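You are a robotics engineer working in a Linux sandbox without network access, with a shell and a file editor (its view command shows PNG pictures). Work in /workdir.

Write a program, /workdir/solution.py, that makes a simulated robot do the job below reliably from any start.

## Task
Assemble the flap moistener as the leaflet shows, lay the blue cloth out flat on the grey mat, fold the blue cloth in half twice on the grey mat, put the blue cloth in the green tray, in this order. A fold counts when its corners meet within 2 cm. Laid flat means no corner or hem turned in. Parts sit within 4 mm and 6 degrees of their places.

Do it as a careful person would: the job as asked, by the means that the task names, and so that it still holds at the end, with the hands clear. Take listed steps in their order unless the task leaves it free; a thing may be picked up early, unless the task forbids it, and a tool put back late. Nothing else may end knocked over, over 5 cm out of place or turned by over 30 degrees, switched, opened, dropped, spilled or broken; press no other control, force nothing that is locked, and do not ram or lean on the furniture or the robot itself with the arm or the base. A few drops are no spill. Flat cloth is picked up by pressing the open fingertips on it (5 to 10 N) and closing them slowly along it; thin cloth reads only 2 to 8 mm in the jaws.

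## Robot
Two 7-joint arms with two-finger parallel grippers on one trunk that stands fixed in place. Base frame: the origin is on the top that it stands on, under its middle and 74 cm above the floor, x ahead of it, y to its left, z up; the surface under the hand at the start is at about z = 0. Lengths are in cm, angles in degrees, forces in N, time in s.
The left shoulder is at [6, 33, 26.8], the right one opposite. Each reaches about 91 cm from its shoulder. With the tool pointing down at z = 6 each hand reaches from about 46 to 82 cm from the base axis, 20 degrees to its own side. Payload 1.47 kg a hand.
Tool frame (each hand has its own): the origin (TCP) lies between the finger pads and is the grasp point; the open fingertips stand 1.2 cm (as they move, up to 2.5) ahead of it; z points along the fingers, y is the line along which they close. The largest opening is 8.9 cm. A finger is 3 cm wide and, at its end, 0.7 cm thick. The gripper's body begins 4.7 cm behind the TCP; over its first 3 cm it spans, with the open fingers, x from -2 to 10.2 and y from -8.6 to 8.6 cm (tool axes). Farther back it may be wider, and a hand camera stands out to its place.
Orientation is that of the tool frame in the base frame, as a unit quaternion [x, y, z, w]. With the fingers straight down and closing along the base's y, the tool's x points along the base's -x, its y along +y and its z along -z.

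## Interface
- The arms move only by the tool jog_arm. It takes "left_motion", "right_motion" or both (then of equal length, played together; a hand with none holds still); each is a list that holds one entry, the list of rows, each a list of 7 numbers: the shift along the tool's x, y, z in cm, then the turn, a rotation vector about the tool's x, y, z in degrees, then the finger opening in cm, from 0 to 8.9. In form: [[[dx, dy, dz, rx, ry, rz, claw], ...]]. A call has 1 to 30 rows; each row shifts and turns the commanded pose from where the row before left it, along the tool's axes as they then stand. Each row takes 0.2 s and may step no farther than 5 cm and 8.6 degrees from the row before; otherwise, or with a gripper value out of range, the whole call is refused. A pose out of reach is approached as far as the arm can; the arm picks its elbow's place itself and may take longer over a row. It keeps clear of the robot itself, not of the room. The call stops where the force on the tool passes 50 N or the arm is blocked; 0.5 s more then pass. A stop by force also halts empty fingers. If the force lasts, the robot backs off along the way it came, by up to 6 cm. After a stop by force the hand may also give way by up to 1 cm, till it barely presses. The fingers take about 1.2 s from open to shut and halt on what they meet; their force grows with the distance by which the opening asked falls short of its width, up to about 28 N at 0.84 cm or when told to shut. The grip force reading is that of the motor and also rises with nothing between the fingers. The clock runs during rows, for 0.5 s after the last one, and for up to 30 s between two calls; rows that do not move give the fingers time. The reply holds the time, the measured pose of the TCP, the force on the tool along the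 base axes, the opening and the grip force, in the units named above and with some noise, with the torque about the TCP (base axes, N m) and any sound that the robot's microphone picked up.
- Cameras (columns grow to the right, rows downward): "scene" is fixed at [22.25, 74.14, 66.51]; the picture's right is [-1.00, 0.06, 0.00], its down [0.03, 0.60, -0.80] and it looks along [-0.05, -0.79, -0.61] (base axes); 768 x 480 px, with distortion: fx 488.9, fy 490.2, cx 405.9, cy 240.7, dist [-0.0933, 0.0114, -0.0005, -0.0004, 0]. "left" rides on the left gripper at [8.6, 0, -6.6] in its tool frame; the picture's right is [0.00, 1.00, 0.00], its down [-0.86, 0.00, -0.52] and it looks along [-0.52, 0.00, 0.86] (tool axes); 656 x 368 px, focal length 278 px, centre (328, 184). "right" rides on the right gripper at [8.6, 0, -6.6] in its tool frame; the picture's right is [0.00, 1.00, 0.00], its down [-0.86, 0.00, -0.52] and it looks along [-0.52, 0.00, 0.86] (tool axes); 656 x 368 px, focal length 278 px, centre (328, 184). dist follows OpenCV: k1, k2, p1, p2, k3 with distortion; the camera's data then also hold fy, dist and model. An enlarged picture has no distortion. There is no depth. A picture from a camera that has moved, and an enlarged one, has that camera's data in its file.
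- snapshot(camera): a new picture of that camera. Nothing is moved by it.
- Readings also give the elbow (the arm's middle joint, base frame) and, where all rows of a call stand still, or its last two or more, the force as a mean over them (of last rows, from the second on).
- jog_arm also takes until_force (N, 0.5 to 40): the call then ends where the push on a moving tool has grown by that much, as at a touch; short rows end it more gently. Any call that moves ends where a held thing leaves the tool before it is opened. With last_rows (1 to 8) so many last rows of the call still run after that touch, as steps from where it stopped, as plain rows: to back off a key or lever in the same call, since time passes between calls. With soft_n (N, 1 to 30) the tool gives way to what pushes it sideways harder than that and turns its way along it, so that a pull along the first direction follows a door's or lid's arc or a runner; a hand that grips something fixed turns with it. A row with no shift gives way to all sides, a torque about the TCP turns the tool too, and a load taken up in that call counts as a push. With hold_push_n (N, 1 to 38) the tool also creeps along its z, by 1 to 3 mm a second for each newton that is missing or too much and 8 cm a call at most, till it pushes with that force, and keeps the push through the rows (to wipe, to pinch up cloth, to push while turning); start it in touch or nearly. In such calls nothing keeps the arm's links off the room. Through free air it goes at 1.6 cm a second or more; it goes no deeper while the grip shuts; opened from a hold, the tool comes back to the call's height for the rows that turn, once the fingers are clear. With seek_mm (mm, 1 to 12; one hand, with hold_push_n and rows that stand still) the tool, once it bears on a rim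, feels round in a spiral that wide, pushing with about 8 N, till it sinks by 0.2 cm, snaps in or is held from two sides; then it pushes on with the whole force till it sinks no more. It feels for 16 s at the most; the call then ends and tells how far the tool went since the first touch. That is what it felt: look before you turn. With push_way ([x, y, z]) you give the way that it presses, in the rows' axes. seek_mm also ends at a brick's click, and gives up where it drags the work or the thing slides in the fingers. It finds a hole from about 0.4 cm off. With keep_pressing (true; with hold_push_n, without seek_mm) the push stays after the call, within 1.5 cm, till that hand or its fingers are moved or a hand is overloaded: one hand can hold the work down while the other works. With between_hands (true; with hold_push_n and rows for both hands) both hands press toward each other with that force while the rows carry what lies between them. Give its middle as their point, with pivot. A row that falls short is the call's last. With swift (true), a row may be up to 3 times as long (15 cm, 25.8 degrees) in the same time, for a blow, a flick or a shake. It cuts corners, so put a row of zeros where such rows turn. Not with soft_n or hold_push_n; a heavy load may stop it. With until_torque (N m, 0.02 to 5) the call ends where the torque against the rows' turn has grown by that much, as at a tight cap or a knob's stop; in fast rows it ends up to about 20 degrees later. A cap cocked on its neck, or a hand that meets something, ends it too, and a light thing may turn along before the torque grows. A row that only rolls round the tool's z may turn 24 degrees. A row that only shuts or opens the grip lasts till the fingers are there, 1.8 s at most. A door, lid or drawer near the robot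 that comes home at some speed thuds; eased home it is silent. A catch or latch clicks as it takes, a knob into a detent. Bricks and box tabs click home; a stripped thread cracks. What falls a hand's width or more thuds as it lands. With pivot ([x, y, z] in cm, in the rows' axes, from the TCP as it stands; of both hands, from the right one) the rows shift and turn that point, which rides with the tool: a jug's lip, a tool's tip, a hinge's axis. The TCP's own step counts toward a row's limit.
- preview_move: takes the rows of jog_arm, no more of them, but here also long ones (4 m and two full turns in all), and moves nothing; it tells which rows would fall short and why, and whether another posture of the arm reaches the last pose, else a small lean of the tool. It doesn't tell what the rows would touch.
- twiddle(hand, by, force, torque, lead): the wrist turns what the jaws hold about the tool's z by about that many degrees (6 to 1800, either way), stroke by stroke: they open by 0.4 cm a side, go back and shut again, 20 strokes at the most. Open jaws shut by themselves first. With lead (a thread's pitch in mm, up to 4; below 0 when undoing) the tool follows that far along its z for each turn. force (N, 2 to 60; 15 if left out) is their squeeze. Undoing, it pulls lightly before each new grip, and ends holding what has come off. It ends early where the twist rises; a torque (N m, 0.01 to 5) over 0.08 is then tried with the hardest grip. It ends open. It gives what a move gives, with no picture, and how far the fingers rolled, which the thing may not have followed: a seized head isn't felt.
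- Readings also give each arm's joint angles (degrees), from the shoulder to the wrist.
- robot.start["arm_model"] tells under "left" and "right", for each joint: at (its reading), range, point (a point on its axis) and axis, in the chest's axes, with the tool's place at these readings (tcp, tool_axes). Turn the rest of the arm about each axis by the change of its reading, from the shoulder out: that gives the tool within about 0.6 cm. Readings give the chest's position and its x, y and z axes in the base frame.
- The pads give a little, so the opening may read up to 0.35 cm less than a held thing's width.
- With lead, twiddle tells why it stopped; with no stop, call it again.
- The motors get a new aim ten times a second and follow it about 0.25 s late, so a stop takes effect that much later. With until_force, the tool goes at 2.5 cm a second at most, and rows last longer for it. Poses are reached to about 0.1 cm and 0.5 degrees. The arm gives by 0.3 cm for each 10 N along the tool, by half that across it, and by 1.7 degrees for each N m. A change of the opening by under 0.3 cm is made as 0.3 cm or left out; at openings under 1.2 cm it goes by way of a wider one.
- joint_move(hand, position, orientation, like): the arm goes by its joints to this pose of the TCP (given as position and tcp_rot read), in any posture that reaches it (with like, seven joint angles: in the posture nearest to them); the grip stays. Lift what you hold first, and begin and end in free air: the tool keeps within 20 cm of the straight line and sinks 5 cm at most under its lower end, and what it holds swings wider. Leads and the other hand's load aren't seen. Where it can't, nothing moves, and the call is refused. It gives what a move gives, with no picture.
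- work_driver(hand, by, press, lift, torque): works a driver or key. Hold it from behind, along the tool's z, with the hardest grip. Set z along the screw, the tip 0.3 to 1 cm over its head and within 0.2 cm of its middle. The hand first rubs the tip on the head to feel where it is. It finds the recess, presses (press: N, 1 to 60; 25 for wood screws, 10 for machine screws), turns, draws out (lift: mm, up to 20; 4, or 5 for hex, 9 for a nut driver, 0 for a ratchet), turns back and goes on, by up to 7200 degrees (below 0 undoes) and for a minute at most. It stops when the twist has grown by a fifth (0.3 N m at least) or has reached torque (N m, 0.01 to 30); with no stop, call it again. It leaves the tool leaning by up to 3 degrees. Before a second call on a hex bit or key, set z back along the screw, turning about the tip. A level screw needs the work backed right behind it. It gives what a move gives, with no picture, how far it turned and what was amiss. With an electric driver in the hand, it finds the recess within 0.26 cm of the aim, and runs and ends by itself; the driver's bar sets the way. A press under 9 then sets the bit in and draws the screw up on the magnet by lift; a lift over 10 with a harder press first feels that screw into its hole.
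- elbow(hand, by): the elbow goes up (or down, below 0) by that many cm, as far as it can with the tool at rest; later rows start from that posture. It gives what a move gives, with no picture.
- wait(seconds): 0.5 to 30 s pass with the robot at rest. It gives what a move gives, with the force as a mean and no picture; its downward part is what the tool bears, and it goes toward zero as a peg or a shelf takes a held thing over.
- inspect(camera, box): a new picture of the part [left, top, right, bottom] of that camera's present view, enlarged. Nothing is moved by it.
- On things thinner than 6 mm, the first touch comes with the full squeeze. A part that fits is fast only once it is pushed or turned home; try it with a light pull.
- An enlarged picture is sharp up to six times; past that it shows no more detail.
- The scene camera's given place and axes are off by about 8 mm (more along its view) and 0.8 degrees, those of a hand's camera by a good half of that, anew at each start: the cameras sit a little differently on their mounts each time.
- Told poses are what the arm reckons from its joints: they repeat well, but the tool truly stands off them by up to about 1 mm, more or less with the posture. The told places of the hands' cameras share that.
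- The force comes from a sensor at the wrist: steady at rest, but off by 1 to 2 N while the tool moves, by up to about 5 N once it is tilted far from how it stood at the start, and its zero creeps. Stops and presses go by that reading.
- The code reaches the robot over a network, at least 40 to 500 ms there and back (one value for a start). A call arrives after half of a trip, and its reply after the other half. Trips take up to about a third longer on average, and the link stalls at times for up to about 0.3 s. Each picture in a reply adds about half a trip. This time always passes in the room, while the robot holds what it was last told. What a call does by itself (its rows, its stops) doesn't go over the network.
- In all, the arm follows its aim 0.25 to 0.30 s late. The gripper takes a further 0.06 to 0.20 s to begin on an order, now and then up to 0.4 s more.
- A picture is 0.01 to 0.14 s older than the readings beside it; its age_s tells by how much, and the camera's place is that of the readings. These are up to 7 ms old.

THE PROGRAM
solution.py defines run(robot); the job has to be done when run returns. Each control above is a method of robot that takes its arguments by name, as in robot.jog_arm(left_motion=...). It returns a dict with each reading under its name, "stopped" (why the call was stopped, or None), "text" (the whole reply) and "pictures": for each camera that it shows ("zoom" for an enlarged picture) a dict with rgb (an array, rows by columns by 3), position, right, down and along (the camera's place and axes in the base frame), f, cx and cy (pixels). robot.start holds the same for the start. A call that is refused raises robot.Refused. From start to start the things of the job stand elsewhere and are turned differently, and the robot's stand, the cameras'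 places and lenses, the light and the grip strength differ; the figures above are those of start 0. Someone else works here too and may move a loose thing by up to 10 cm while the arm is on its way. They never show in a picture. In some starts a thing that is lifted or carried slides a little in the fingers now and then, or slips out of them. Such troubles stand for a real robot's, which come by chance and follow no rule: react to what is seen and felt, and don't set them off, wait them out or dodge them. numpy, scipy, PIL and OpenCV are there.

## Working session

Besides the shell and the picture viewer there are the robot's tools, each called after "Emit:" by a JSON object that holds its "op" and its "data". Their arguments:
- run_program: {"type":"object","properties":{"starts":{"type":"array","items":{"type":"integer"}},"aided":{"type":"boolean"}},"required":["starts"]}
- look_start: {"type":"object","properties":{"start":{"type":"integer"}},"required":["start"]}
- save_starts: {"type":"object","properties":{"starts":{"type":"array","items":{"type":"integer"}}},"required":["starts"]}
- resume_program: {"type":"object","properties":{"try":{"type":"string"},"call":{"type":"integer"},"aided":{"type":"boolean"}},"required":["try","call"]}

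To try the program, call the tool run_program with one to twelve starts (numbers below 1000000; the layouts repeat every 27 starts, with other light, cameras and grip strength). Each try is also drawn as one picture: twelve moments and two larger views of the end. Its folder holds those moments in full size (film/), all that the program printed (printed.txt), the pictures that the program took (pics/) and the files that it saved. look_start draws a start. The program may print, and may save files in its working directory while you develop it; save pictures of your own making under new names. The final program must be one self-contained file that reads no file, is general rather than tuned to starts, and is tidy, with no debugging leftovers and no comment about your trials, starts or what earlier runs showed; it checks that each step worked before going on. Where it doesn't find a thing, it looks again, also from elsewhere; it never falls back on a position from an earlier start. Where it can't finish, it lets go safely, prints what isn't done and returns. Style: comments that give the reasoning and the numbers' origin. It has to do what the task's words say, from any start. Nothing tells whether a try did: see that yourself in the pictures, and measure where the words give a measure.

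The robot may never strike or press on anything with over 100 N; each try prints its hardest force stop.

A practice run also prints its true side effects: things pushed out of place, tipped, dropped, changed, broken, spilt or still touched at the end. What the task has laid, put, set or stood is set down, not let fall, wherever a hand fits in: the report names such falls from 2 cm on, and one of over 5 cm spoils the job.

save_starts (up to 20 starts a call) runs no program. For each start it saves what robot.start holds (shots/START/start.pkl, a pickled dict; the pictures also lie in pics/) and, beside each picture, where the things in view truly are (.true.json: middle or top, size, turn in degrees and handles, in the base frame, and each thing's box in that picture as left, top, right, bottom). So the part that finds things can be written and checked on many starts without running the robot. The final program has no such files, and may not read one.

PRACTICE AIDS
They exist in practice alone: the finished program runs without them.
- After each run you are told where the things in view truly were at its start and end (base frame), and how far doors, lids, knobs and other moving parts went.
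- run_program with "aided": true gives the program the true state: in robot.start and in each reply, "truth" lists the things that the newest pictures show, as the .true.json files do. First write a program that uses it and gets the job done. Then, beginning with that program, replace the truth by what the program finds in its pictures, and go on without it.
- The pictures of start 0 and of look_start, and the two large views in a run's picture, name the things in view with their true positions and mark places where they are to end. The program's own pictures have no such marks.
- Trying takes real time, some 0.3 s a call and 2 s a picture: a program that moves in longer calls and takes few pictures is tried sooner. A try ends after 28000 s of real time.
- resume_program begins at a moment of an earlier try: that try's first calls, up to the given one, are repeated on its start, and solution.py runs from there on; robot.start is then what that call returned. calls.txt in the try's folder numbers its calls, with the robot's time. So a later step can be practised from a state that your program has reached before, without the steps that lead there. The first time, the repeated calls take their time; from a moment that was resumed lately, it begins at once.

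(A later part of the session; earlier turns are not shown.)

Emit:
{"op": "run_program", "data": {"starts": [2,4,6,8,9,12,17,18,22,24,25,26], "aided": true}}

```text
start 2: the program did not end by itself; ended at 224 s after 116 calls; force stops 0; side effects: none; picture: runs/074_start2/film.png
truly, at the start (base frame, cm): moistener foot middle [27.2, -5.6, 0.8], turned -102.0 degrees; blue well middle [13.4, -9.4, 2.6], turned -169.0 degrees; felt wick middle [44.9, -14.4, 0.9], turned 135.0 degrees; white roller middle [22.8, -19.8, 2.2], turned 7.0 degrees; steel collar middle [42.2, -2.9, 0.6], turned 50.0 degrees; blue cloth middle [22.9, 27.0, 2.3], its own corners [[18.5, 28.2, 0.1], [20.4, 15.8, 0.2], [19.0, 28.8, 5.5], [19.7, 36.5, 0.1]], 26% lying open; grey mat top [28.3, 24.0, 0.0], turned -90.0 degrees; green tray top [24.9, -39.0, 0.4], turned -96.0 degrees; moistener leaflet middle [62.9, -13.5, 13.3], turned -86.0 degrees; roller chock middle [23.0, -19.8, 0.6], turned -84.0 degrees; green tray middle [24.9, -39.0, 1.1], turned -96.0 degrees
truly, at the end (base frame, cm): moistener foot middle [27.2, -5.6, 0.8], turned -102.0 degrees; blue well middle [27.3, -5.5, 3.6], turned -102.0 degrees; white roller middle [27.3, -5.6, 5.2], turned -12.0 degrees; steel collar middle [27.3, -5.6, 6.0], turned 78.0 degrees; blue cloth middle [22.9, 27.0, 2.3], its own corners [[18.5, 28.2, 0.1], [20.4, 15.8, 0.2], [19.0, 28.8, 5.5], [19.7, 36.5, 0.1]], 26% lying open; grey mat top [28.3, 24.0, 0.0], turned -90.0 degrees; green tray top [24.9, -39.0, 0.4], turned -96.0 degrees; yellow t-shirt middle [28.8, 59.4, 5.2], its own corners (two of the hem, then the upper outer ends) [[38.5, 62.5, 4.9], [38.2, 56.0, 5.5], [31.6, 53.8, 5.0], [31.0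, 65.0, 5.0]], the middle of its top edge [38.7, 59.5, 4.7], 28% lying open; folded yellow t-shirt middle [30.6, 58.8, 3.0], turned -89.0 degrees; folded yellow t-shirt middle [30.1, 59.2, 1.0], turned -91.0 degrees

start 4: the simulator could not run this start; take another

start 6: the program ran to its end; ended at 2541 s after 877 calls; force stops 0; side effects: pressed on wall left with the arm or base; picture: runs/074_start6/film.png
truly, at the start (base frame, cm): moistener foot middle [46.1, 12.2, 0.8], turned 31.0 degrees; blue well middle [48.9, 32.4, 2.6], turned 53.0 degrees; felt wick middle [60.2, 22.5, 0.9], turned -66.0 degrees; white roller middle [39.4, 44.5, 2.2], turned 143.0 degrees; steel collar middle [36.3, 24.8, 0.6], turned -70.0 degrees; blue cloth middle [20.0, 0.9, 2.6], its own corners [[21.3, -3.1, 1.6], [29.0, 7.0, 0.2], [24.6, -2.3, 3.0], [14.4, -7.9, 0.1]], 21% lying open; grey mat top [16.0, 6.6, 0.0], turned 45.0 degrees; green tray top [58.7, 52.0, 0.4], turned 39.0 degrees; moistener leaflet middle [26.9, 58.4, 13.3], turned 39.0 degrees; roller chock middle [39.3, 44.6, 0.6], turned 52.0 degrees; green tray middle [58.7, 52.0, 1.1], turned 39.0 degrees
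truly, at the end (base frame, cm): moistener foot middle [54.8, 13.5, 0.8], turned 31.0 degrees; blue well middle [54.8, 13.5, 3.6], turned 31.0 degrees; white roller middle [54.7, 13.5, 5.2], turned 121.0 degrees; steel collar middle [54.8, 13.5, 6.0], turned 32.0 degrees; blue cloth middle [31.5, 2.4, 0.3], its own corners [[48.2, 4.2, 0.5], [29.6, 20.5, 0.8], [12.0, -0.1, 0.1], [34.2, -15.4, 0.1]], 92% lying open; grey mat top [16.0, 6.6, 0.0], turned 45.0 degrees; green tray top [58.7, 52.0, 0.4], turned 39.0 degrees; roller chock middle [39.3, 44.6, 0.6], turned 52.0 degrees; moistener leaflet middle [26.9, 58.4, 13.3], turned 39.0 degrees; green tray middle [58.7, 52.0, 1.1], turned 39.0 degrees
cloth: the cloth does not come taut
cloth: stopped in row 11 (left hand): the arm was blocked (forearm on something outside)
cloth: stopped in row 4 (left hand): the arm was blocked (upper arm on something outside)
cloth: the right arm cannot make way
cloth: stopped in row 7 (left hand): the arm was blocked (forearm on something outside)
cloth: the cloth does not come taut
cloth: the cloth does not come taut
cloth: stopped in row 4 (left hand): the arm was blocked (upper arm on something outside)
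cloth: stopped in row 4 (left hand): the arm was blocked (upper arm on something outside)
cloth: stopped in row 2 (left hand): the arm was blocked (upper arm on something outside)
cloth: stopped in row 2 (left hand): the arm was blocked (upper arm on something outside)
cloth: stopped in row 2 (left hand): the arm was blocked (upper arm on something outside)
cloth: stopped in row 2 (left hand): the arm was blocked (upper arm on something outside)
cloth: stopped in row 2 (left hand): the arm was blocked (upper arm on something outside)
cloth: the cloth does not come taut
cloth: stopped in row 12 (left hand): the arm was blocked (upper arm on something outside)
cloth: stopped in row 18 (left hand): the arm was blocked (upper arm on something outside)
cloth: stopped in row 18 (left hand): the arm was blocked (upper arm on something outside)
cloth: stopped in row 3 (left hand): the arm was blocked (upper arm on something outside)
cloth: stopped in row 12 (left hand): the held thing left the tool
Giving up: the cloth is not folded in the tray.
Not done: lay the cloth flat, fold it and put it in the tray.

start 8: the program ran to its end; ended at 1371 s after 458 calls; force stops 0; side effects: none; picture: runs/074_start8/film.png
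truly, at the start (base frame, cm): moistener foot middle [26.1, -35.0, 0.8], turned 104.0 degrees; blue well middle [41.0, -55.2, 2.6], turned 144.0 degrees; felt wick middle [49.0, -23.8, 0.9], turned 147.0 degrees; white roller middle [42.1, -42.0, 2.2], turned 47.0 degrees; steel collar middle [43.0, -30.4, 0.6], turned 126.0 degrees; blue cloth middle [7.1, -14.3, 2.7], its own corners [[4.7, -15.5, 0.1], [16.2, -20.2, 0.4], [4.2, -16.8, 4.2], [-2.1, -11.6, 0.1]], 18% lying open; grey mat top [13.6, -9.0, 0.0], turned -45.0 degrees; green tray top [60.3, -50.9, 0.4], turned -39.0 degrees; moistener leaflet middle [63.4, -13.7, 13.3], turned -47.0 degrees; roller chock middle [42.2, -41.8, 0.6], turned -43.0 degrees; green tray middle [60.3, -50.9, 1.1], turned -39.0 degrees
truly, at the end (base frame, cm): moistener foot middle [28.6, -43.5, 0.8], turned 104.0 degrees; blue well middle [28.7, -43.4, 3.6], turned 104.0 degrees; white roller middle [28.7, -43.3, 5.2], turned 14.0 degrees; steel collar middle [28.7, -43.5, 6.0], turned -76.0 degrees; blue cloth middle [30.9, 13.1, 0.2], its own corners [[31.2, -6.2, 0.1], [11.3, 12.6, 1.3], [30.9, 33.2, 0.1], [49.2, 13.2, 0.1]], 97% lying open; grey mat top [13.6, -9.0, 0.0], turned -45.0 degrees; green tray top [60.3, -50.9, 0.4], turned -39.0 degrees; yellow t-shirt middle [-11.0, 16.4, 5.2], its own corners (two of the hem, then the upper outer ends) [[-6.4, 25.5, 4.9], [-2.1, 20.6, 5.5], [-5.2, 14.4, 5.0], [-13.5, 21.9, 5.0]], the middle of its top edge [-4.1, 23.5, 4.7], 28% lying open; moistener leaflet middle [63.4, -13.7, 13.3], turned -47.0 degrees
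collar: stopped in row 5 (right hand): the held thing left the tool
cloth: the left arm cannot reach its aim
cloth: the left arm cannot make way
cloth: the left arm cannot make way
cloth: the left arm cannot make way
cloth: the left arm cannot make way
cloth: the left arm cannot make way
cloth: the left arm cannot make way
cloth: the left arm cannot make way
cloth: the left arm cannot make way
cloth: the left arm cannot make way
cloth: the left arm cannot make way
cloth: the left arm cannot make way
cloth: the left arm cannot make way
cloth: the left arm cannot make way
cloth: the left arm cannot make way
cloth: the left arm cannot make way
cloth: the left arm cannot make way
cloth: the left arm cannot make way
cloth: the left arm cannot make way
cloth: the left arm cannot make way
cloth: the left arm cannot make way
cloth: the left arm cannot make way
cloth: the left arm cannot make way
cloth: the left arm cannot make way
cloth: the left arm cannot make way
cloth: the left arm cannot make way
cloth: the left arm cannot make way
cloth: the left arm cannot make way
cloth: the left arm cannot make way
cloth: the left arm cannot make way
cloth: the left arm cannot make way
cloth: the left arm cannot make way
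cloth: the left arm cannot make way
cloth: the left arm cannot make way
cloth: the left arm cannot make way
cloth: the left arm cannot make way
cloth: the left arm cannot make way
cloth: the left arm cannot make way
cloth: the left arm cannot make way
cloth: the left arm cannot make way
cloth: the left arm cannot make way
cloth: the left arm cannot make way
cloth: the left arm cannot make way
cloth: the left arm cannot make way
cloth: the left arm cannot make way
cloth: the left arm cannot make way
cloth: the left arm cannot make way
Giving up: the cloth is not folded in the tray.
Not done: lay the cloth flat, fold it and put it in the tray.

start 9: the program ran to its end; ended at 849 s after 323 calls; force stops 0; side effects: none; picture: runs/074_start9/film.png
truly, at the start (base frame, cm): moistener foot middle [1.0, -16.6, 0.8], turned 169.0 degrees; blue well middle [16.4, -22.5, 2.6], turned -67.0 degrees; felt wick middle [32.6, -27.9, 0.9], turned 74.0 degrees; white roller middle [25.0, -29.2, 2.2], turned 4.0 degrees; steel collar middle [29.9, -12.4, 0.6], turned 167.0 degrees; blue cloth middle [27.0, 17.4, 2.5], its own corners [[22.9, 18.3, 0.6], [26.2, 6.4, 0.2], [21.4, 15.6, 5.4], [22.6, 24.8, 0.1]], 22% lying open; grey mat top [23.3, 14.0, 0.0], turned -90.0 degrees; green tray top [28.3, -47.8, 0.4], turned -84.0 degrees; moistener leaflet middle [56.2, -19.9, 13.3], turned -95.0 degrees; green tray middle [28.3, -47.8, 1.1], turned -84.0 degrees; roller chock middle [25.1, -29.2, 0.6], turned -86.0 degrees
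truly, at the end (base frame, cm): moistener foot middle [7.2, -12.5, 0.8], turned 174.0 degrees; blue well middle [7.2, -12.5, 3.6], turned 173.0 degrees; white roller middle [7.2, -12.6, 5.2], turned 83.0 degrees; steel collar middle [7.2, -12.4, 6.0], turned -7.0 degrees; blue cloth middle [27.9, -46.5, 0.8], its own corners [[32.9, -38.3, 1.2], [33.1, -38.8, 0.5], [33.3, -38.6, 0.7], [32.0, -40.0, 1.2]], 26% lying open; grey mat top [23.3, 14.0, 0.0], turned -90.0 degrees; green tray top [28.3, -47.8, 0.4], turned -84.0 degrees; yellow t-shirt middle [23.8, 49.4, 5.2], its own corners (two of the hem, then the upper outer ends) [[33.5, 52.5, 4.9], [33.2, 46.0, 5.5], [26.6, 43.8, 5.0], [26.0, 55.0, 5.0]], the middle of its top edge [33.7, 49.5, 4.7], 28% lying open; folded yellow t-shirt middle [25.6, 48.8, 3.0], turned -89.0 degrees; green tray middle [28.3, -47.8, 1.1], turned -84.0 degrees; roller chock middle [25.2, -29.2, 0.6], turned -86.0 degrees
wick: the fingers met something beside the wick
Done.

start 12: the program ran to its end; ended at 2838 s after 929 calls; force stops 0; side effects: pressed on wall left with the arm or base; picture: runs/074_start12/film.png
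truly, at the start (base frame, cm): moistener foot middle [25.5, -39.3, 0.8], turned -74.0 degrees; blue well middle [32.0, -56.2, 2.6], turned 180.0 degrees; felt wick middle [40.9, -21.5, 0.9], turned 126.0 degrees; white roller middle [44.8, -40.0, 2.2], turned 72.0 degrees; steel collar middle [35.2, -31.0, 0.6], turned -28.0 degrees; blue cloth middle [12.4, -11.2, 2.4], its own corners [[8.2, -13.5, 0.7], [19.2, -19.7, 0.2], [9.8, -15.6, 5.6], [4.0, -6.4, 0.1]], 23% lying open; green tray top [56.7, -54.0, 0.4], turned -51.0 degrees; moistener leaflet middle [68.4, -10.8, 13.3], turned -47.0 degrees; roller chock middle [44.9, -39.8, 0.6], turned -19.0 degrees
truly, at the end (base frame, cm): moistener foot middle [27.2, -44.7, 0.8], turned -74.0 degrees; blue well middle [27.2, -44.8, 3.6], turned 106.0 degrees; white roller middle [27.2, -44.7, 5.2], turned 16.0 degrees; steel collar middle [27.2, -44.8, 6.0], turned -74.0 degrees; blue cloth middle [31.2, -14.9, 0.2], its own corners [[11.5, -15.2, 1.1], [31.6, -33.7, 1.8], [49.5, -14.8, 2.6], [30.9, 4.8, 0.1]], 96% lying open; grey mat top [13.6, -9.0, 0.0], turned -45.0 degrees; green tray top [56.0, -53.6, 0.4], turned -52.0 degrees; roller chock middle [44.9, -39.8, 0.6], turned -18.0 degrees; green tray middle [56.0, -53.6, 1.1], turned -52.0 degrees; moistener leaflet middle [68.4, -10.8, 13.3], turned -47.0 degrees
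cloth: the left arm cannot reach its aim
cloth: the right arm cannot reach its aim
cloth: the cloth slipped out of the fingers
cloth: stopped in row 6 (right hand): the held thing left the tool
cloth: the right arm cannot reach its aim
cloth: the cloth does not come taut
Giving up: the cloth is not folded in the tray.
Not done: lay the cloth flat, fold it and put it in the tray.

start 17: the program ran to its end; ended at 1212 s after 497 calls; force stops 0; side effects: none; picture: runs/074_start17/film.png
truly, at the start (base frame, cm): moistener foot middle [10.7, -11.5, 0.8], turned -59.0 degrees; blue well middle [28.2, -19.4, 2.6], turned -13.0 degrees; felt wick middle [41.9, -30.9, 0.9], turned -46.0 degrees; white roller middle [28.2, -30.2, 2.2], turned 11.0 degrees; steel collar middle [39.4, -18.7, 0.6], turned -66.0 degrees; blue cloth middle [27.2, 13.6, 2.4], its own corners [[25.1, 16.6, 0.1], [24.3, 3.1, 0.2], [23.0, 14.8, 4.7], [25.2, 24.0, 0.1]], 21% lying open; moistener leaflet middle [60.9, -22.1, 13.3], turned -101.0 degrees; green tray middle [27.2, -48.7, 1.1], turned -82.0 degrees; roller chock middle [28.3, -30.2, 0.6], turned -79.0 degrees
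truly, at the end (base frame, cm): moistener foot middle [10.7, -11.5, 0.8], turned -59.0 degrees; blue well middle [10.7, -11.5, 3.6], turned -59.0 degrees; white roller middle [10.6, -11.4, 5.2], turned 31.0 degrees; steel collar middle [10.6, -11.5, 6.0], turned -59.0 degrees; blue cloth middle [27.3, -47.7, 0.9], its own corners [[32.4, -39.9, 1.0], [31.3, -41.2, 0.8], [32.9, -40.1, 2.7], [31.7, -41.4, 1.4]], 26% lying open; grey mat top [28.3, 14.0, 0.0], turned -90.0 degrees; green tray top [27.2, -48.7, 0.4], turned -82.0 degrees; yellow t-shirt middle [28.8, 49.4, 5.2], its own corners (two of the hem, then the upper outer ends) [[38.5, 52.5, 4.9], [38.2, 46.0, 5.5], [31.6, 43.8, 5.0], [31.0, 55.0, 5.0]], the middle of its top edge [38.7, 49.5, 4.7], 28% lying open; folded yellow t-shirt middle [30.6, 48.8, 3.0], turned -89.0 degrees; green tray middle [27.2, -48.7, 1.1], turned -82.0 degrees; folded yellow t-shirt middle [30.1, 49.2, 1.0], turned -91.0 degrees; roller chock middle [28.3, -30.2, 0.6], turned -79.0 degrees
cloth: the cloth has been moved
Done.

start 18: the program ran to its end; ended at 700 s after 377 calls; force stops 0; side effects: none; picture: runs/074_start18/film.png
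truly, at the start (base frame, cm): moistener foot middle [23.7, -43.7, 0.8], turned -13.0 degrees; blue well middle [34.6, -51.0, 2.6], turned 46.0 degrees; felt wick middle [33.2, -28.7, 0.9], turned 113.0 degrees; white roller middle [44.1, -40.7, 2.2], turned 18.0 degrees; steel collar middle [40.0, -21.1, 0.6], turned -163.0 degrees; blue cloth middle [11.4, -10.8, 2.4], its own corners [[7.7, -10.6, 0.2], [14.3, -20.6, 0.2], [6.9, -14.5, 3.8], [5.2, -3.3, 0.1]], 20% lying open; green tray top [57.9, -52.6, 0.4], turned -45.0 degrees; moistener leaflet middle [65.3, -15.3, 13.3], turned -43.0 degrees; roller chock middle [44.2, -40.7, 0.6], turned -72.0 degrees; green tray middle [57.9, -52.6, 1.1], turned -45.0 degrees
truly, at the end (base frame, cm): moistener foot middle [23.7, -43.7, 0.8], turned -13.0 degrees; blue well middle [23.7, -43.8, 3.6], turned -13.0 degrees; white roller middle [23.7, -43.7, 5.2], turned 77.0 degrees; steel collar middle [23.8, -42.0, 6.4], turned -159.0 degrees; blue cloth middle [11.4, -10.8, 2.4], its own corners [[7.7, -10.6, 0.2], [14.3, -20.6, 0.2], [6.9, -14.5, 3.8], [5.2, -3.3, 0.1]], 20% lying open; grey mat top [13.6, -9.0, 0.0], turned -45.0 degrees; green tray top [57.9, -52.6, 0.4], turned -45.0 degrees; yellow t-shirt middle [-11.0, 16.4, 5.2], its own corners (two of the hem, then the upper outer ends) [[-6.4, 25.5, 4.9], [-2.0, 20.6, 5.5], [-5.2, 14.4, 5.0], [-13.5, 21.9, 5.0]], the middle of its top edge [-4.1, 23.5, 4.7], 28% lying open; roller chock middle [44.2, -40.7, 0.6], turned -72.0 degrees; folded yellow t-shirt middle [-9.3, 17.2, 3.0], turned -44.0 degrees; folded yellow t-shirt middle [-10.0, 17.2, 1.0], turned -46.0 degrees
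wick: the wick is not seen in the fingers
collar: the collar is not seen in the fingers
collar: the collar is not to be found
collar: the well came up in the collar's stead
collar: stopped in row 10 (right hand): the held thing left the tool
collar: the well is not to be found
collar: the well came up in the collar's stead
collar: the well came up in the collar's stead
collar: the well is not to be found
Giving up: the collar is not in its place.
Not done: assemble the flap moistener; lay the cloth flat, fold it and put it in the tray.

start 22: the program ran to its end; ended at 3060 s after 907 calls; force stops 0; side effects: pressed on wall left with the arm or base; picture: runs/074_start22/film.png
truly, at the start (base frame, cm): moistener foot middle [24.0, -39.8, 0.8], turned 152.0 degrees; blue well middle [35.8, -48.6, 2.6], turned 152.0 degrees; felt wick middle [39.3, -22.7, 0.9], turned 37.0 degrees; white roller middle [47.4, -36.3, 2.2], turned 51.0 degrees; steel collar middle [33.6, -30.2, 0.6], turned -19.0 degrees; blue cloth middle [14.8, -2.8, 2.2], its own corners [[11.4, -3.7, 0.1], [21.9, -10.6, 0.2], [11.9, -6.4, 4.6], [6.2, 0.9, 0.1]], 23% lying open; grey mat top [13.6, -9.0, 0.0], turned -45.0 degrees; green tray top [61.1, -49.5, 0.4], turned -54.0 degrees; roller chock middle [47.5, -36.2, 0.6], turned -39.0 degrees; moistener leaflet middle [67.3, -16.7, 13.3], turned -37.0 degrees; green tray middle [61.1, -49.5, 1.1], turned -54.0 degrees
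truly, at the end (base frame, cm): moistener foot middle [20.3, -47.8, 0.8], turned 142.0 degrees; blue well middle [20.3, -47.8, 3.6], turned 143.0 degrees; white roller middle [20.3, -47.9, 5.2], turned 53.0 degrees; steel collar middle [20.3, -47.8, 6.0], turned -37.0 degrees; blue cloth middle [34.4, -1.1, 0.5], its own corners [[40.3, -20.3, 1.1], [21.6, -2.1, 1.0], [39.5, 14.6, 0.1], [27.0, -1.0, 0.1]], 52% lying open; grey mat top [13.6, -9.0, 0.0], turned -45.0 degrees; green tray top [60.9, -49.3, 0.4], turned -54.0 degrees; roller chock middle [47.5, -36.2, 0.6], turned -39.0 degrees; moistener leaflet middle [67.3, -16.7, 13.3], turned -37.0 degrees; green tray middle [60.9, -49.3, 1.1], turned -54.0 degrees
cloth: the right hand does not catch the cloth
cloth: the cloth has been moved
cloth: stopped in row 16 (left hand): the arm was blocked (forearm on something outside)
cloth: stopped in row 18 (left hand): the arm was blocked (forearm on something outside)
cloth: the right arm cannot reach its aim
cloth: stopped in row 14 (left hand): the held thing left the tool
cloth: the cloth does not come taut
cloth: the hands have no room to lay the cloth
cloth: stopped in row 10 (left hand): the held thing left the tool
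cloth: the cloth is not to be seen
cloth: the cloth is not to be seen
cloth: the cloth is not to be seen
cloth: the cloth is not to be seen
cloth: the cloth is not to be seen
cloth: the cloth is not to be seen
cloth: the cloth is not to be seen
cloth: the cloth is not to be seen
Giving up: the cloth is not folded in the tray.
Not done: lay the cloth flat, fold it and put it in the tray.

start 24: the program ran to its end; ended at 940 s after 288 calls; force stops 0; side effects: none; picture: runs/074_start24/film.png
truly, at the start (base frame, cm): moistener foot middle [26.4, -11.4, 0.8], turned -88.0 degrees; blue well middle [14.5, -15.5, 2.6], turned 78.0 degrees; felt wick middle [37.5, -27.2, 0.9], turned 6.0 degrees; white roller middle [22.2, -25.5, 2.2], turned 0.0 degrees; steel collar middle [36.9, -7.4, 0.6], turned -109.0 degrees; blue cloth middle [24.4, 21.0, 2.3], its own corners [[19.8, 21.8, 0.1], [25.2, 10.1, 0.2], [20.5, 19.6, 4.6], [17.8, 27.2, 0.1]], 22% lying open; grey mat top [28.3, 19.0, 0.0], turned -90.0 degrees; green tray top [27.8, -44.9, 0.4], turned -93.0 degrees; moistener leaflet middle [58.5, -22.0, 13.3], turned -97.0 degrees; roller chock middle [22.4, -25.5, 0.6], turned -91.0 degrees; green tray middle [27.8, -44.9, 1.1], turned -93.0 degrees
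truly, at the end (base frame, cm): moistener foot middle [26.4, -11.4, 0.8], turned -88.0 degrees; blue well middle [26.4, -11.4, 3.6], turned 92.0 degrees; white roller middle [26.3, -11.4, 5.2], turned 2.0 degrees; steel collar middle [26.4, -11.3, 6.0], turned -88.0 degrees; blue cloth middle [27.3, -46.4, 0.8], its own corners [[20.4, -52.9, 0.8], [20.4, -52.9, 0.5], [20.2, -51.7, 1.5], [20.7, -53.5, 1.7]], 27% lying open; grey mat top [28.3, 19.0, 0.0], turned -90.0 degrees; green tray top [27.8, -44.9, 0.4], turned -93.0 degrees; green tray middle [27.8, -44.9, 1.1], turned -93.0 degrees; yellow t-shirt middle [28.8, 54.4, 5.2], its own corners (two of the hem, then the upper outer ends) [[38.5, 57.5, 4.9], [38.2, 51.0, 5.5], [31.6, 48.8, 5.0], [31.0, 60.0, 5.0]], the middle of its top edge [38.7, 54.5, 4.7], 28% lying open; folded yellow t-shirt middle [30.6, 53.8, 3.0], turned -89.0 degrees; roller chock middle [22.4, -25.5, 0.6], turned -91.0 degrees; folded yellow t-shirt middle [30.1, 54.2, 1.0], turned -91.0 degrees
cloth: the cloth does not come taut
Done.

start 25: the program ran to its end; ended at 2852 s after 1025 calls; force stops 0; side effects: pressed on wall left with the arm or base; picture: runs/074_start25/film.png
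truly, at the start (base frame, cm): moistener foot middle [23.8, -44.1, 0.8], turned 54.0 degrees; blue well middle [31.5, -54.8, 2.6], turned -67.0 degrees; felt wick middle [45.6, -31.4, 0.9], turned -71.0 degrees; white roller middle [37.6, -43.3, 2.2], turned 44.0 degrees; steel collar middle [38.4, -23.3, 0.6], turned 145.0 degrees; blue cloth middle [13.2, -4.5, 2.5], its own corners [[8.8, -6.1, 1.1], [19.1, -13.9, 0.2], [9.7, -8.0, 5.4], [5.7, 4.1, 0.1]], 23% lying open; grey mat top [13.6, -9.0, 0.0], turned -45.0 degrees; green tray top [58.4, -51.5, 0.4], turned -40.0 degrees; moistener leaflet middle [63.9, -9.8, 13.3], turned -47.0 degrees
truly, at the end (base frame, cm): moistener foot middle [23.8, -44.1, 0.8], turned 54.0 degrees; blue well middle [23.8, -44.1, 3.6], turned 54.0 degrees; white roller middle [23.8, -44.1, 5.2], turned -36.0 degrees; steel collar middle [23.8, -44.0, 6.0], turned -126.0 degrees; blue cloth middle [11.4, -21.2, 1.7], its own corners [[7.4, -16.7, 0.1], [8.5, -17.3, 2.1], [18.9, -17.0, 0.1], [24.0, -30.7, 0.1]], 28% lying open; grey mat top [13.6, -9.0, 0.0], turned -45.0 degrees; green tray top [58.4, -51.5, 0.4], turned -40.0 degrees; yellow t-shirt middle [-11.0, 16.4, 5.2], its own corners (two of the hem, then the upper outer ends) [[-6.4, 25.5, 4.9], [-2.0, 20.6, 5.5], [-5.2, 14.4, 5.0], [-13.5, 21.9, 5.0]], the middle of its top edge [-4.1, 23.5, 4.7], 28% lying open; moistener leaflet middle [63.9, -9.8, 13.3], turned -47.0 degrees; folded yellow t-shirt middle [-9.3, 17.2, 3.0], turned -44.0 degrees; roller chock middle [37.7, -43.1, 0.6], turned -47.0 degrees
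collar: the collar is not seen in the fingers
collar: the well came up in the collar's stead
collar: the collar is not to be found
cloth: the right arm cannot reach its aim
cloth: the cloth does not come taut
cloth: the left arm cannot reach its aim
Giving up: the cloth is not folded in the tray.
Not done: lay the cloth flat, fold it and put it in the tray.

start 26: the program ran to its end; ended at 2365 s after 802 calls; force stops 0; side effects: none; picture: runs/074_start26/film.png
truly, at the start (base frame, cm): moistener foot middle [18.6, -9.3, 0.8], turned -127.0 degrees; blue well middle [19.7, -22.8, 2.6], turned 47.0 degrees; felt wick middle [43.2, -11.1, 0.9], turned -133.0 degrees; white roller middle [31.6, -25.9, 2.2], turned -4.0 degrees; steel collar middle [33.8, -11.9, 0.6], turned -107.0 degrees; blue cloth middle [24.0, 22.4, 2.5], its own corners [[22.3, 24.1, 0.1], [24.8, 12.3, 0.2], [18.3, 23.2, 4.0], [19.1, 30.9, 0.1]], 20% lying open; grey mat top [28.3, 19.0, 0.0], turned -90.0 degrees; green tray top [27.0, -44.1, 0.4], turned -92.0 degrees; moistener leaflet middle [64.9, -21.6, 13.3], turned -89.0 degrees; roller chock middle [31.7, -25.9, 0.6], turned -95.0 degrees; green tray middle [27.0, -44.1, 1.1], turned -92.0 degrees
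truly, at the end (base frame, cm): moistener foot middle [18.6, -9.3, 0.8], turned -127.0 degrees; blue well middle [18.6, -9.3, 3.6], turned 54.0 degrees; white roller middle [18.7, -9.3, 5.2], turned -36.0 degrees; steel collar middle [18.7, -9.3, 6.0], turned -126.0 degrees; blue cloth middle [28.0, 12.7, 0.4], its own corners [[42.5, 7.0, 0.6], [41.4, 7.6, 0.9], [14.0, 6.0, 0.1], [14.8, 5.7, 1.0]], 50% lying open; grey mat top [28.3, 19.0, 0.0], turned -90.0 degrees; green tray top [26.8, -44.6, 0.4], turned -92.0 degrees; folded yellow t-shirt middle [30.6, 53.8, 3.0], turned -89.0 degrees; yellow t-shirt middle [28.8, 54.4, 5.2], its own corners (two of the hem, then the upper outer ends) [[38.5, 57.5, 4.9], [38.2, 51.0, 5.5], [31.6, 48.8, 5.0], [31.0, 60.0, 5.0]], the middle of its top edge [38.7, 54.5, 4.7], 28% lying open; moistener leaflet middle [64.9, -21.6, 13.3], turned -89.0 degrees; roller chock middle [31.8, -25.9, 0.6], turned -95.0 degrees; folded yellow t-shirt middle [30.1, 54.2, 1.0], turned -91.0 degrees
collar: the jaws did not shut on the collar
cloth: stopped in row 26 (left hand): the held thing left the tool
Giving up: the cloth is not folded in the tray.
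Not done: lay the cloth flat, fold it and put it in the tray.
```

```bash
cd /workdir
tail -3 runs/074_start2/log.txt | cut -c1-200; tail -2 runs/074_start2/spy.txt | cut -c1-200; ls runs/074_start2 runs/074_start4; cat runs/074_start2/printed.txt | tail -5; for s in 6 9 12 17 22 24 25 26 8; do tail -1 runs/074_start$s/spy.txt | cut -d' ' -f1-3; done; grep -h "([0-9]*s)" runs/074_*/log.txt | grep -o "([0-9]*s)" | tr -d '(s)' | sort -n | tail -12 | tr '\n' ' '
```

```text
112 CLOTH BEGINS 179.9
116 look truth [[18.5, 28.2, 0.1], [20.4, 15.8, 0.2], [19.0, 28.8, 5.5], [19.7, 36.5, 0.1]] 0.26 6.1
116 look area 0.26 long 21 sides [16.76 14.91 10.65 25.23] cut [7.81 0.45 0.47 0.43] over -1.1 hems [np.float64(1.88), np.float64(2.07)] 
115 967 223.1 jog_arm {} R22 p[24.53, 26.85, 36.67] f[-0.3, -0.7, 0.5] o8.87 q[60, 22, 18, 69, -11, 77, 18]
116 967  snapshot {'camera': 'right'}
runs/074_start2:
calls.txt
film
film.png
fits.pkl
log.txt
mat.pkl
mounts.pkl
outs.pkl
pics
pics.pkl
printed.txt
room.pkl
solution.py
spy.txt

runs/074_start4:
fits.pkl
log.txt
mat.pkl
mounts.pkl
outs.pkl
pics
pics.pkl
printed.txt
room.pkl
solution.py
spy.txt
877 4813 2540.8
323 2270 
929 6066 2838.3
497 3197 
907 6026 3060.2
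288 2845 
1025 5398 2851.7
802 5024 2364.7
458 3237 1371.0
21 33 33 34 35 35 36 37 39 39 40 52 
```

```bash
free -m; nproc; cd /workdir; cat src/b_arm.py; sed -n '/^class Box/,$p' src/a_head.py; cat dev/cl.py | cut -c1-250
```

```text
               total        used        free      shared  buff/cache   available
Mem:            3984         371        3426          13         421        3613
Swap:              0           0           0
2
# ---------------------------------------------------------------------------------------------
# The arms: kinematics, clearance and paths
# ---------------------------------------------------------------------------------------------

FULL_OPEN = 8.9
CAMERA_AT = np.array([8.6, 0.0, -6.6])     # the hand's camera in tool axes, from the data sheet
CAMERA_LEAN = 31.2                         # it looks this far across the tool's z

# Capsules (link, from, to, radius) round the right arm stretched upward, from the foot of its
# first axis, fitted to its outline in the scene camera. The left arm is its mirror image.
LINK_SHAPES = [
    (0, (0, 0, 2), (0, 0, 16), 5.4), (1, (0, 0, 16), (0, 0, 27), 5.0),
    (2, (0, 0, 27), (0, 6.5, 27), 4.8), (2, (0, 6.5, 27), (0, 6.5, 37), 4.6),
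    (2, (0, 6.5, 37), (0, 0, 41), 4.6), (3, (0, 0, 41), (0, 0, 50), 4.6),
    (3, (0, 0, 50), (5, 0, 56), 4.6), (4, (5, 0, 56), (5, -8, 56), 4.6),
    (4, (5, -8, 56), (-2.5, -7, 65), 4.4), (4, (-2.5, -7, 65), (-2.5, 0, 68), 4.4),
    (5, (-2.5, 0, 68), (-2.5, 0, 76), 4.2), (5, (-2.5, 0, 76), (-2.5, -6, 84), 3.2),
    (5, (-2.5, -6, 84), (-2.5, -6, 90), 3.4), (6, (-2.5, -2, 90), (-2.5, 2, 90), 4.2),
    (6, (-2.5, 0, 90), (-10, 0, 90), 4.2), (6, (-10, 0, 90), (-10, 0, 101), 4.2)]
# The camera mast between the arms: its foot, its bracket and its pole, measured likewise.
MAST_SHAPES = [((0, 0, 0), (0, 0, 6), 6.0), ((-8, 0, 11.5), (3.5, 0, 11.5), 3.8),
               ((-1, 0, 14), (-18, 0, 80), 2.6)]


def beads(a, b, radius):
    """A capsule as a row of spheres (x, y, z, radius)."""
    count = int(np.ceil(dist(a, b) / radius)) + 1
    return np.c_[np.linspace(a, b, count), np.full(count, radius)]


def gap(a, b):
    """The least distance between two sets of spheres."""
    return float((cdist(a[:, :3], b[:, :3]) - a[:, 3:] - b[:, 3]).min())


MAST = np.vstack([beads(*shape) for shape in MAST_SHAPES])


def tip_lead(opening):
    """How far the fingertips stand ahead of the TCP.

    The fingers ride on 5.5 cm links: 1.2 cm when open, 2.5 cm at most, as touching the top
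    confirms.
    """
    return 5.5 * np.sqrt(1 - ((opening - 1.807) / 11) ** 2) - 3.004


@functools.lru_cache(maxsize=64)
def hand_shape(opening):
    """Spheres round the gripper in tool axes: the fingers, and the rest with the camera.

    Measured with the other hand's camera: a pad is 4 cm long, a backing doubles its thickness
    from 0.9 cm behind the tip on, and then the links bow outward.
    """
    tip, half = tip_lead(opening), opening / 2
    fingers = [(x, s * (half + 0.36), tip - back, 0.38) for s in (-1, 1)
               for x in (-1.15, 0, 1.15) for back in (0.38, 2.0, 3.6)]
    fingers += [(0, s * (half + 0.7), tip - back, 0.75) for s in (-1, 1) for back in (1.5, 3.0)]
    rest = [(0, s * y, z, r) for s in (-1, 1) for y, z, r in (
        (half + 1.0, tip - 5.0, 1.1), (half + 2.7, tip - 6.2, 1.0),
        (4.1 + 0.38 * opening, -4.4 - 0.28 * opening, 1.2), (3, -6.9, 2.4), (2, -9.5, 3.8))]
    rest += [(0, 0, -6.9, 2.4), (0, 0, -13, 4.0), (-4.5, 0, -10, 2.6), (8.4, 0, -6.9, 2.2),
             (5.5, 0, -9.5, 1.6)]
    return np.array(fingers), np.array(rest)


def finger_outlines(opening):
    """The corners of the pads, backings and links of both fingers, in tool axes."""
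    tip, half = tip_lead(opening), opening / 2
    pieces = ((1.6, ((-0.1, -0.1), (0.85, -0.1), (-0.1, 4.2), (0.85, 4.2))),
              (0.95, ((0.5, 0.8), (1.55, 0.8), (0.5, 4.2), (1.55, 4.2))),
              (1.6, ((0.1, 3.9), (2.0, 3.9), (4.8, 6.3), (-1.0, 6.3))))
    return [np.array([(x, side * (half + out), tip - back) for x in (-width, width)
                      for out, back in profile]) for side in (-1, 1) for width, profile in pieces]


class Arm:
    """One arm's model and its present state."""

    def __init__(self, name, start):
        self.name = name
        model, chest = start["arm_model"][name], np.array(start["chest position"])
        self.limits = np.array(model["range"])
        # Refer the told model to the posture with all joints at zero.
        self.points = np.array(model["point"]) + chest
        self.axes = np.array([unit(a) for a in model["axis"]])
        self.tcp = np.array(model["tcp"]) + chest
        self.tool = Rotation.from_matrix(np.array(model["tool_axes"]).T).as_matrix()
        self.tcp, self.tool, self.points, self.axes, _ = self.chain(-np.array(model["at"]))
        self.base = self.points[0, :2]
        self.mirror = np.sign(self.axes[0, 2])
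        foot, flip = at(self.base, 0), np.array([1, self.mirror, 1])
        shapes = [(link, beads(foot + flip * a, foot + flip * b, r))
                  for link, a, b, r in LINK_SHAPES]
        self.link_of = np.concatenate([np.full(len(s), link) for link, s in shapes])
        self.shape = np.vstack([s for _, s in shapes])
        self.mount = np.zeros(6)
        self.busy = False
        self.halts = []          # poses that it could not get to, or past
        self.read(start)
        self.aim_p, self.aim_r, self.claw = self.p, self.r, FULL_OPEN
        picture = start["pictures"][name]
        self.focal, self.frame = picture["f"], np.array(np.shape(picture["rgb"])[1::-1])

    def read(self, reply):
        name = self.name
        self.p = np.array(reply[name + "_position"])
        self.r = Rotation.from_quat(reply[name + "_tcp_rot"]).as_matrix()
        self.q = np.array(reply[name + "_joint angles"])
        self.force = np.array(reply[name + "_wrist_force"])
        self.opening = reply[name + "_opening"]

    def tips(self):
        return self.p + self.r[:, 2] * tip_lead(self.opening)

    def frame_round(self, points):
        """The box of the camera's picture, in its own proportions, that holds these points."""
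        local = ((points - self.p) @ self.r - CAMERA_AT) @ turn((0, 1, 0), -CAMERA_LEAN)
        pixels = np.c_[local[:, 1], -local[:, 0]] / local[:, 2:] * self.focal + self.frame / 2
        low, high = np.clip(pixels.min(axis=0) - 12, 0, None), pixels.max(axis=0) + 12
        size = self.frame * np.clip(((high - low) / self.frame).max(), 0.4, 1)
        corner = np.clip((low + high - size) / 2, 0, self.frame - size)
        return [int(v) for v in (*corner, *(corner + size))]

    def chain(self, q):
        """The tool's pose, the joints' points and axes, and each link's motion from zero."""
        r, t, points, axes, links = np.eye(3), np.zeros(3), [], [], []
        for point, axis, angle in zip(self.points, self.axes, q):
            links.append((r, t))
            points.append(r @ point + t)
            axes.append(r @ axis)
            r = r @ turn(axis, angle)
            t = points[-1] - r @ point
        return r @ self.tcp + t, r @ self.tool, np.array(points), np.array(axes), links

    def follow(self, p, r, q):
        """Joint angles near q for this pose, with joint 3 (the elbow's swing) kept; or None."""
        q, free = np.array(q, float), [0, 1, 3, 4, 5, 6]
        for _ in range(16):
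            now_p, now_r, points, axes, _ = self.chain(q)
            skew = r @ now_r.T - now_r @ r.T
            miss = np.array([*(p - now_p) / 30, skew[2, 1] / 2, skew[0, 2] / 2, skew[1, 0] / 2])
            if np.abs(miss).max() < 2e-3:
                inside = (q > self.limits[:, 0] + 3) & (q < self.limits[:, 1] - 1.5)
                # The arm is stretched straight with joint 4 at 23 degrees.
                return q if inside.all() and q[3] > 38 else None
            jac = np.vstack([np.cross(axes, now_p - points).T / 30, axes.T])[:, free]
            step = jac.T @ np.linalg.solve(jac @ jac.T + 1e-3 * np.eye(6), miss)
            q[free] += np.degrees(step * min(1, 0.5 / np.abs(step).max()))
        return None

    def posture(self, p, r, swing=0.0):
        """The elbow-up posture for this pose, or None. Joint 7 is 0 with the camera outward."""
        wrist = p - 24.7 * r[:, 2]
        outward = heading(wrist[:2] - self.base)
        q = [self.mirror * outward - swing, 0, swing, 110, 0, 70,
             np.clip(self.mirror * wrap(outward - side_of(r)), -165, 165)]
        return self.follow(np.asarray(p, float), r, q)

    def spheres(self, q, opening):
        """The links, the gripper's body and the fingers as spheres in the base frame."""
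        p, r, _, _, links = self.chain(q)
        arm = self.shape.copy()
        for index, (link_r, link_t) in enumerate(links):
            own = self.link_of == index
            arm[own, :3] = arm[own, :3] @ link_r.T + link_t
        fingers, body = map(np.copy, hand_shape(float(opening)))
        for part in (fingers, body):
            part[:, :3] = part[:, :3] @ r.T + p
        return arm, body, fingers


class Box:
    """An upright box that the arms keep away from."""

    def __init__(self, xy, yaw, length, width, top, bottom=0.0):
        self.centre = at(xy, (top + bottom) / 2)
        self.axes = turn(UP, yaw)
        self.half = np.array([length, width, top - bottom]) / 2

    def distance(self, points):
        d = np.abs((points - self.centre) @ self.axes) - self.half
        return np.linalg.norm(np.maximum(d, 0), axis=1) + np.minimum(d.max(axis=1), 0)

    def corners(self):
        signs = np.array(list(itertools.product((-1, 1), repeat=3)))
        return self.centre + (signs * self.half) @ self.axes.T


class Wall:
    """The half space beyond an upright plane."""

    def __init__(self, xy, normal):
        self.xy, self.normal = np.asarray(xy, float), unit(normal)

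    def distance(self, points):
        return (self.xy - points[:, :2]) @ self.normal


class Tray(Box):
    """A box of which only the rim stands in the way."""

    def inside(self, points):
        """How far these points lie within its rim, seen from above."""
        local = (points[:, :2] - self.centre[:2]) @ self.axes[:2, :2]
        return (self.half[:2] - np.abs(local)).min(axis=1)

    def distance(self, points):
        return np.maximum(super().distance(points), self.inside(points))


class Board(Box):
    """A box whose front (its own -y side) leans back from the foot: the leaflet on its stand."""

    LEAN = 29.6      # measured on the leaflet's print

    def distance(self, points):
        local = (points - self.centre) @ self.axes + self.half
        front = local[:, 2] * np.sin(np.radians(self.LEAN)) - local[:, 1] * np.cos(
            np.radians(self.LEAN))
        return np.maximum(super().distance(points), front)


import sys,re
for r in sys.argv[1:]:
    print('\n==',r); on=False
    for l in open(f'/workdir/runs/{r}/log.txt'):
        on|='CLOTH BEGINS' in l
        if not on or ' release ' in l: continue
        l=re.sub(r' +',' ',l.rstrip())
        if 'look truth' in l: tr=l.split(']] ')[1].split()[0]; continue
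        if 'still_there True' in l or 'left_behind' in l and ' 0.00' in l or ' stretch ' in l and 0: continue
        l=re.sub(r" pinch (.*)",lambda m:" p "+m[1],l); l=re.sub(r"cure \[(.*?)\] cut (\S+) try (\d+) (\w)\w+",r"c\3:\2\4",l); l=l.replace("the cloth ","");         l=re.sub(r'(stretch \S+) .*',r'\1',l); l=re.sub(r'stroke \[.*\] \S+ (\w)\w+',r's\1',l
        m=re.search(r' pinched (\w)\w+ \+(\S+) .* o (\S+) f',l)
        if m:
            if float(m[3])<0.15 or m[2]!='0.0': print(' | p',m[1],m[2],m[3],end='')
            continue
        l=re.sub(r' hems \[.*','',l); l=re.sub(r'(\.\d)\d+',r'\1',l) if 'look area' not in l else l[:l.index(' long')]+re.sub(r'(\.\d)\d+',r'\1',l[l.index(' long'):])+' T'+tr
        if 'look area' in l and float(l.split()[3])<0.85 and abs(float(l.split()[3])-0.5)>0.04 and abs(float(l.split()[3])-0.26)>0.025: l=l[:l.index(' sides')]
        l=l.replace('look area ','A').replace('[ ','[').replace(' ]',']')[:130]; print(('\n'+l) if ' A' in l[:6] and l[0].isdigit() else ' | '+re.sub(r'^\d+ ','',l).strip(),end='')
```

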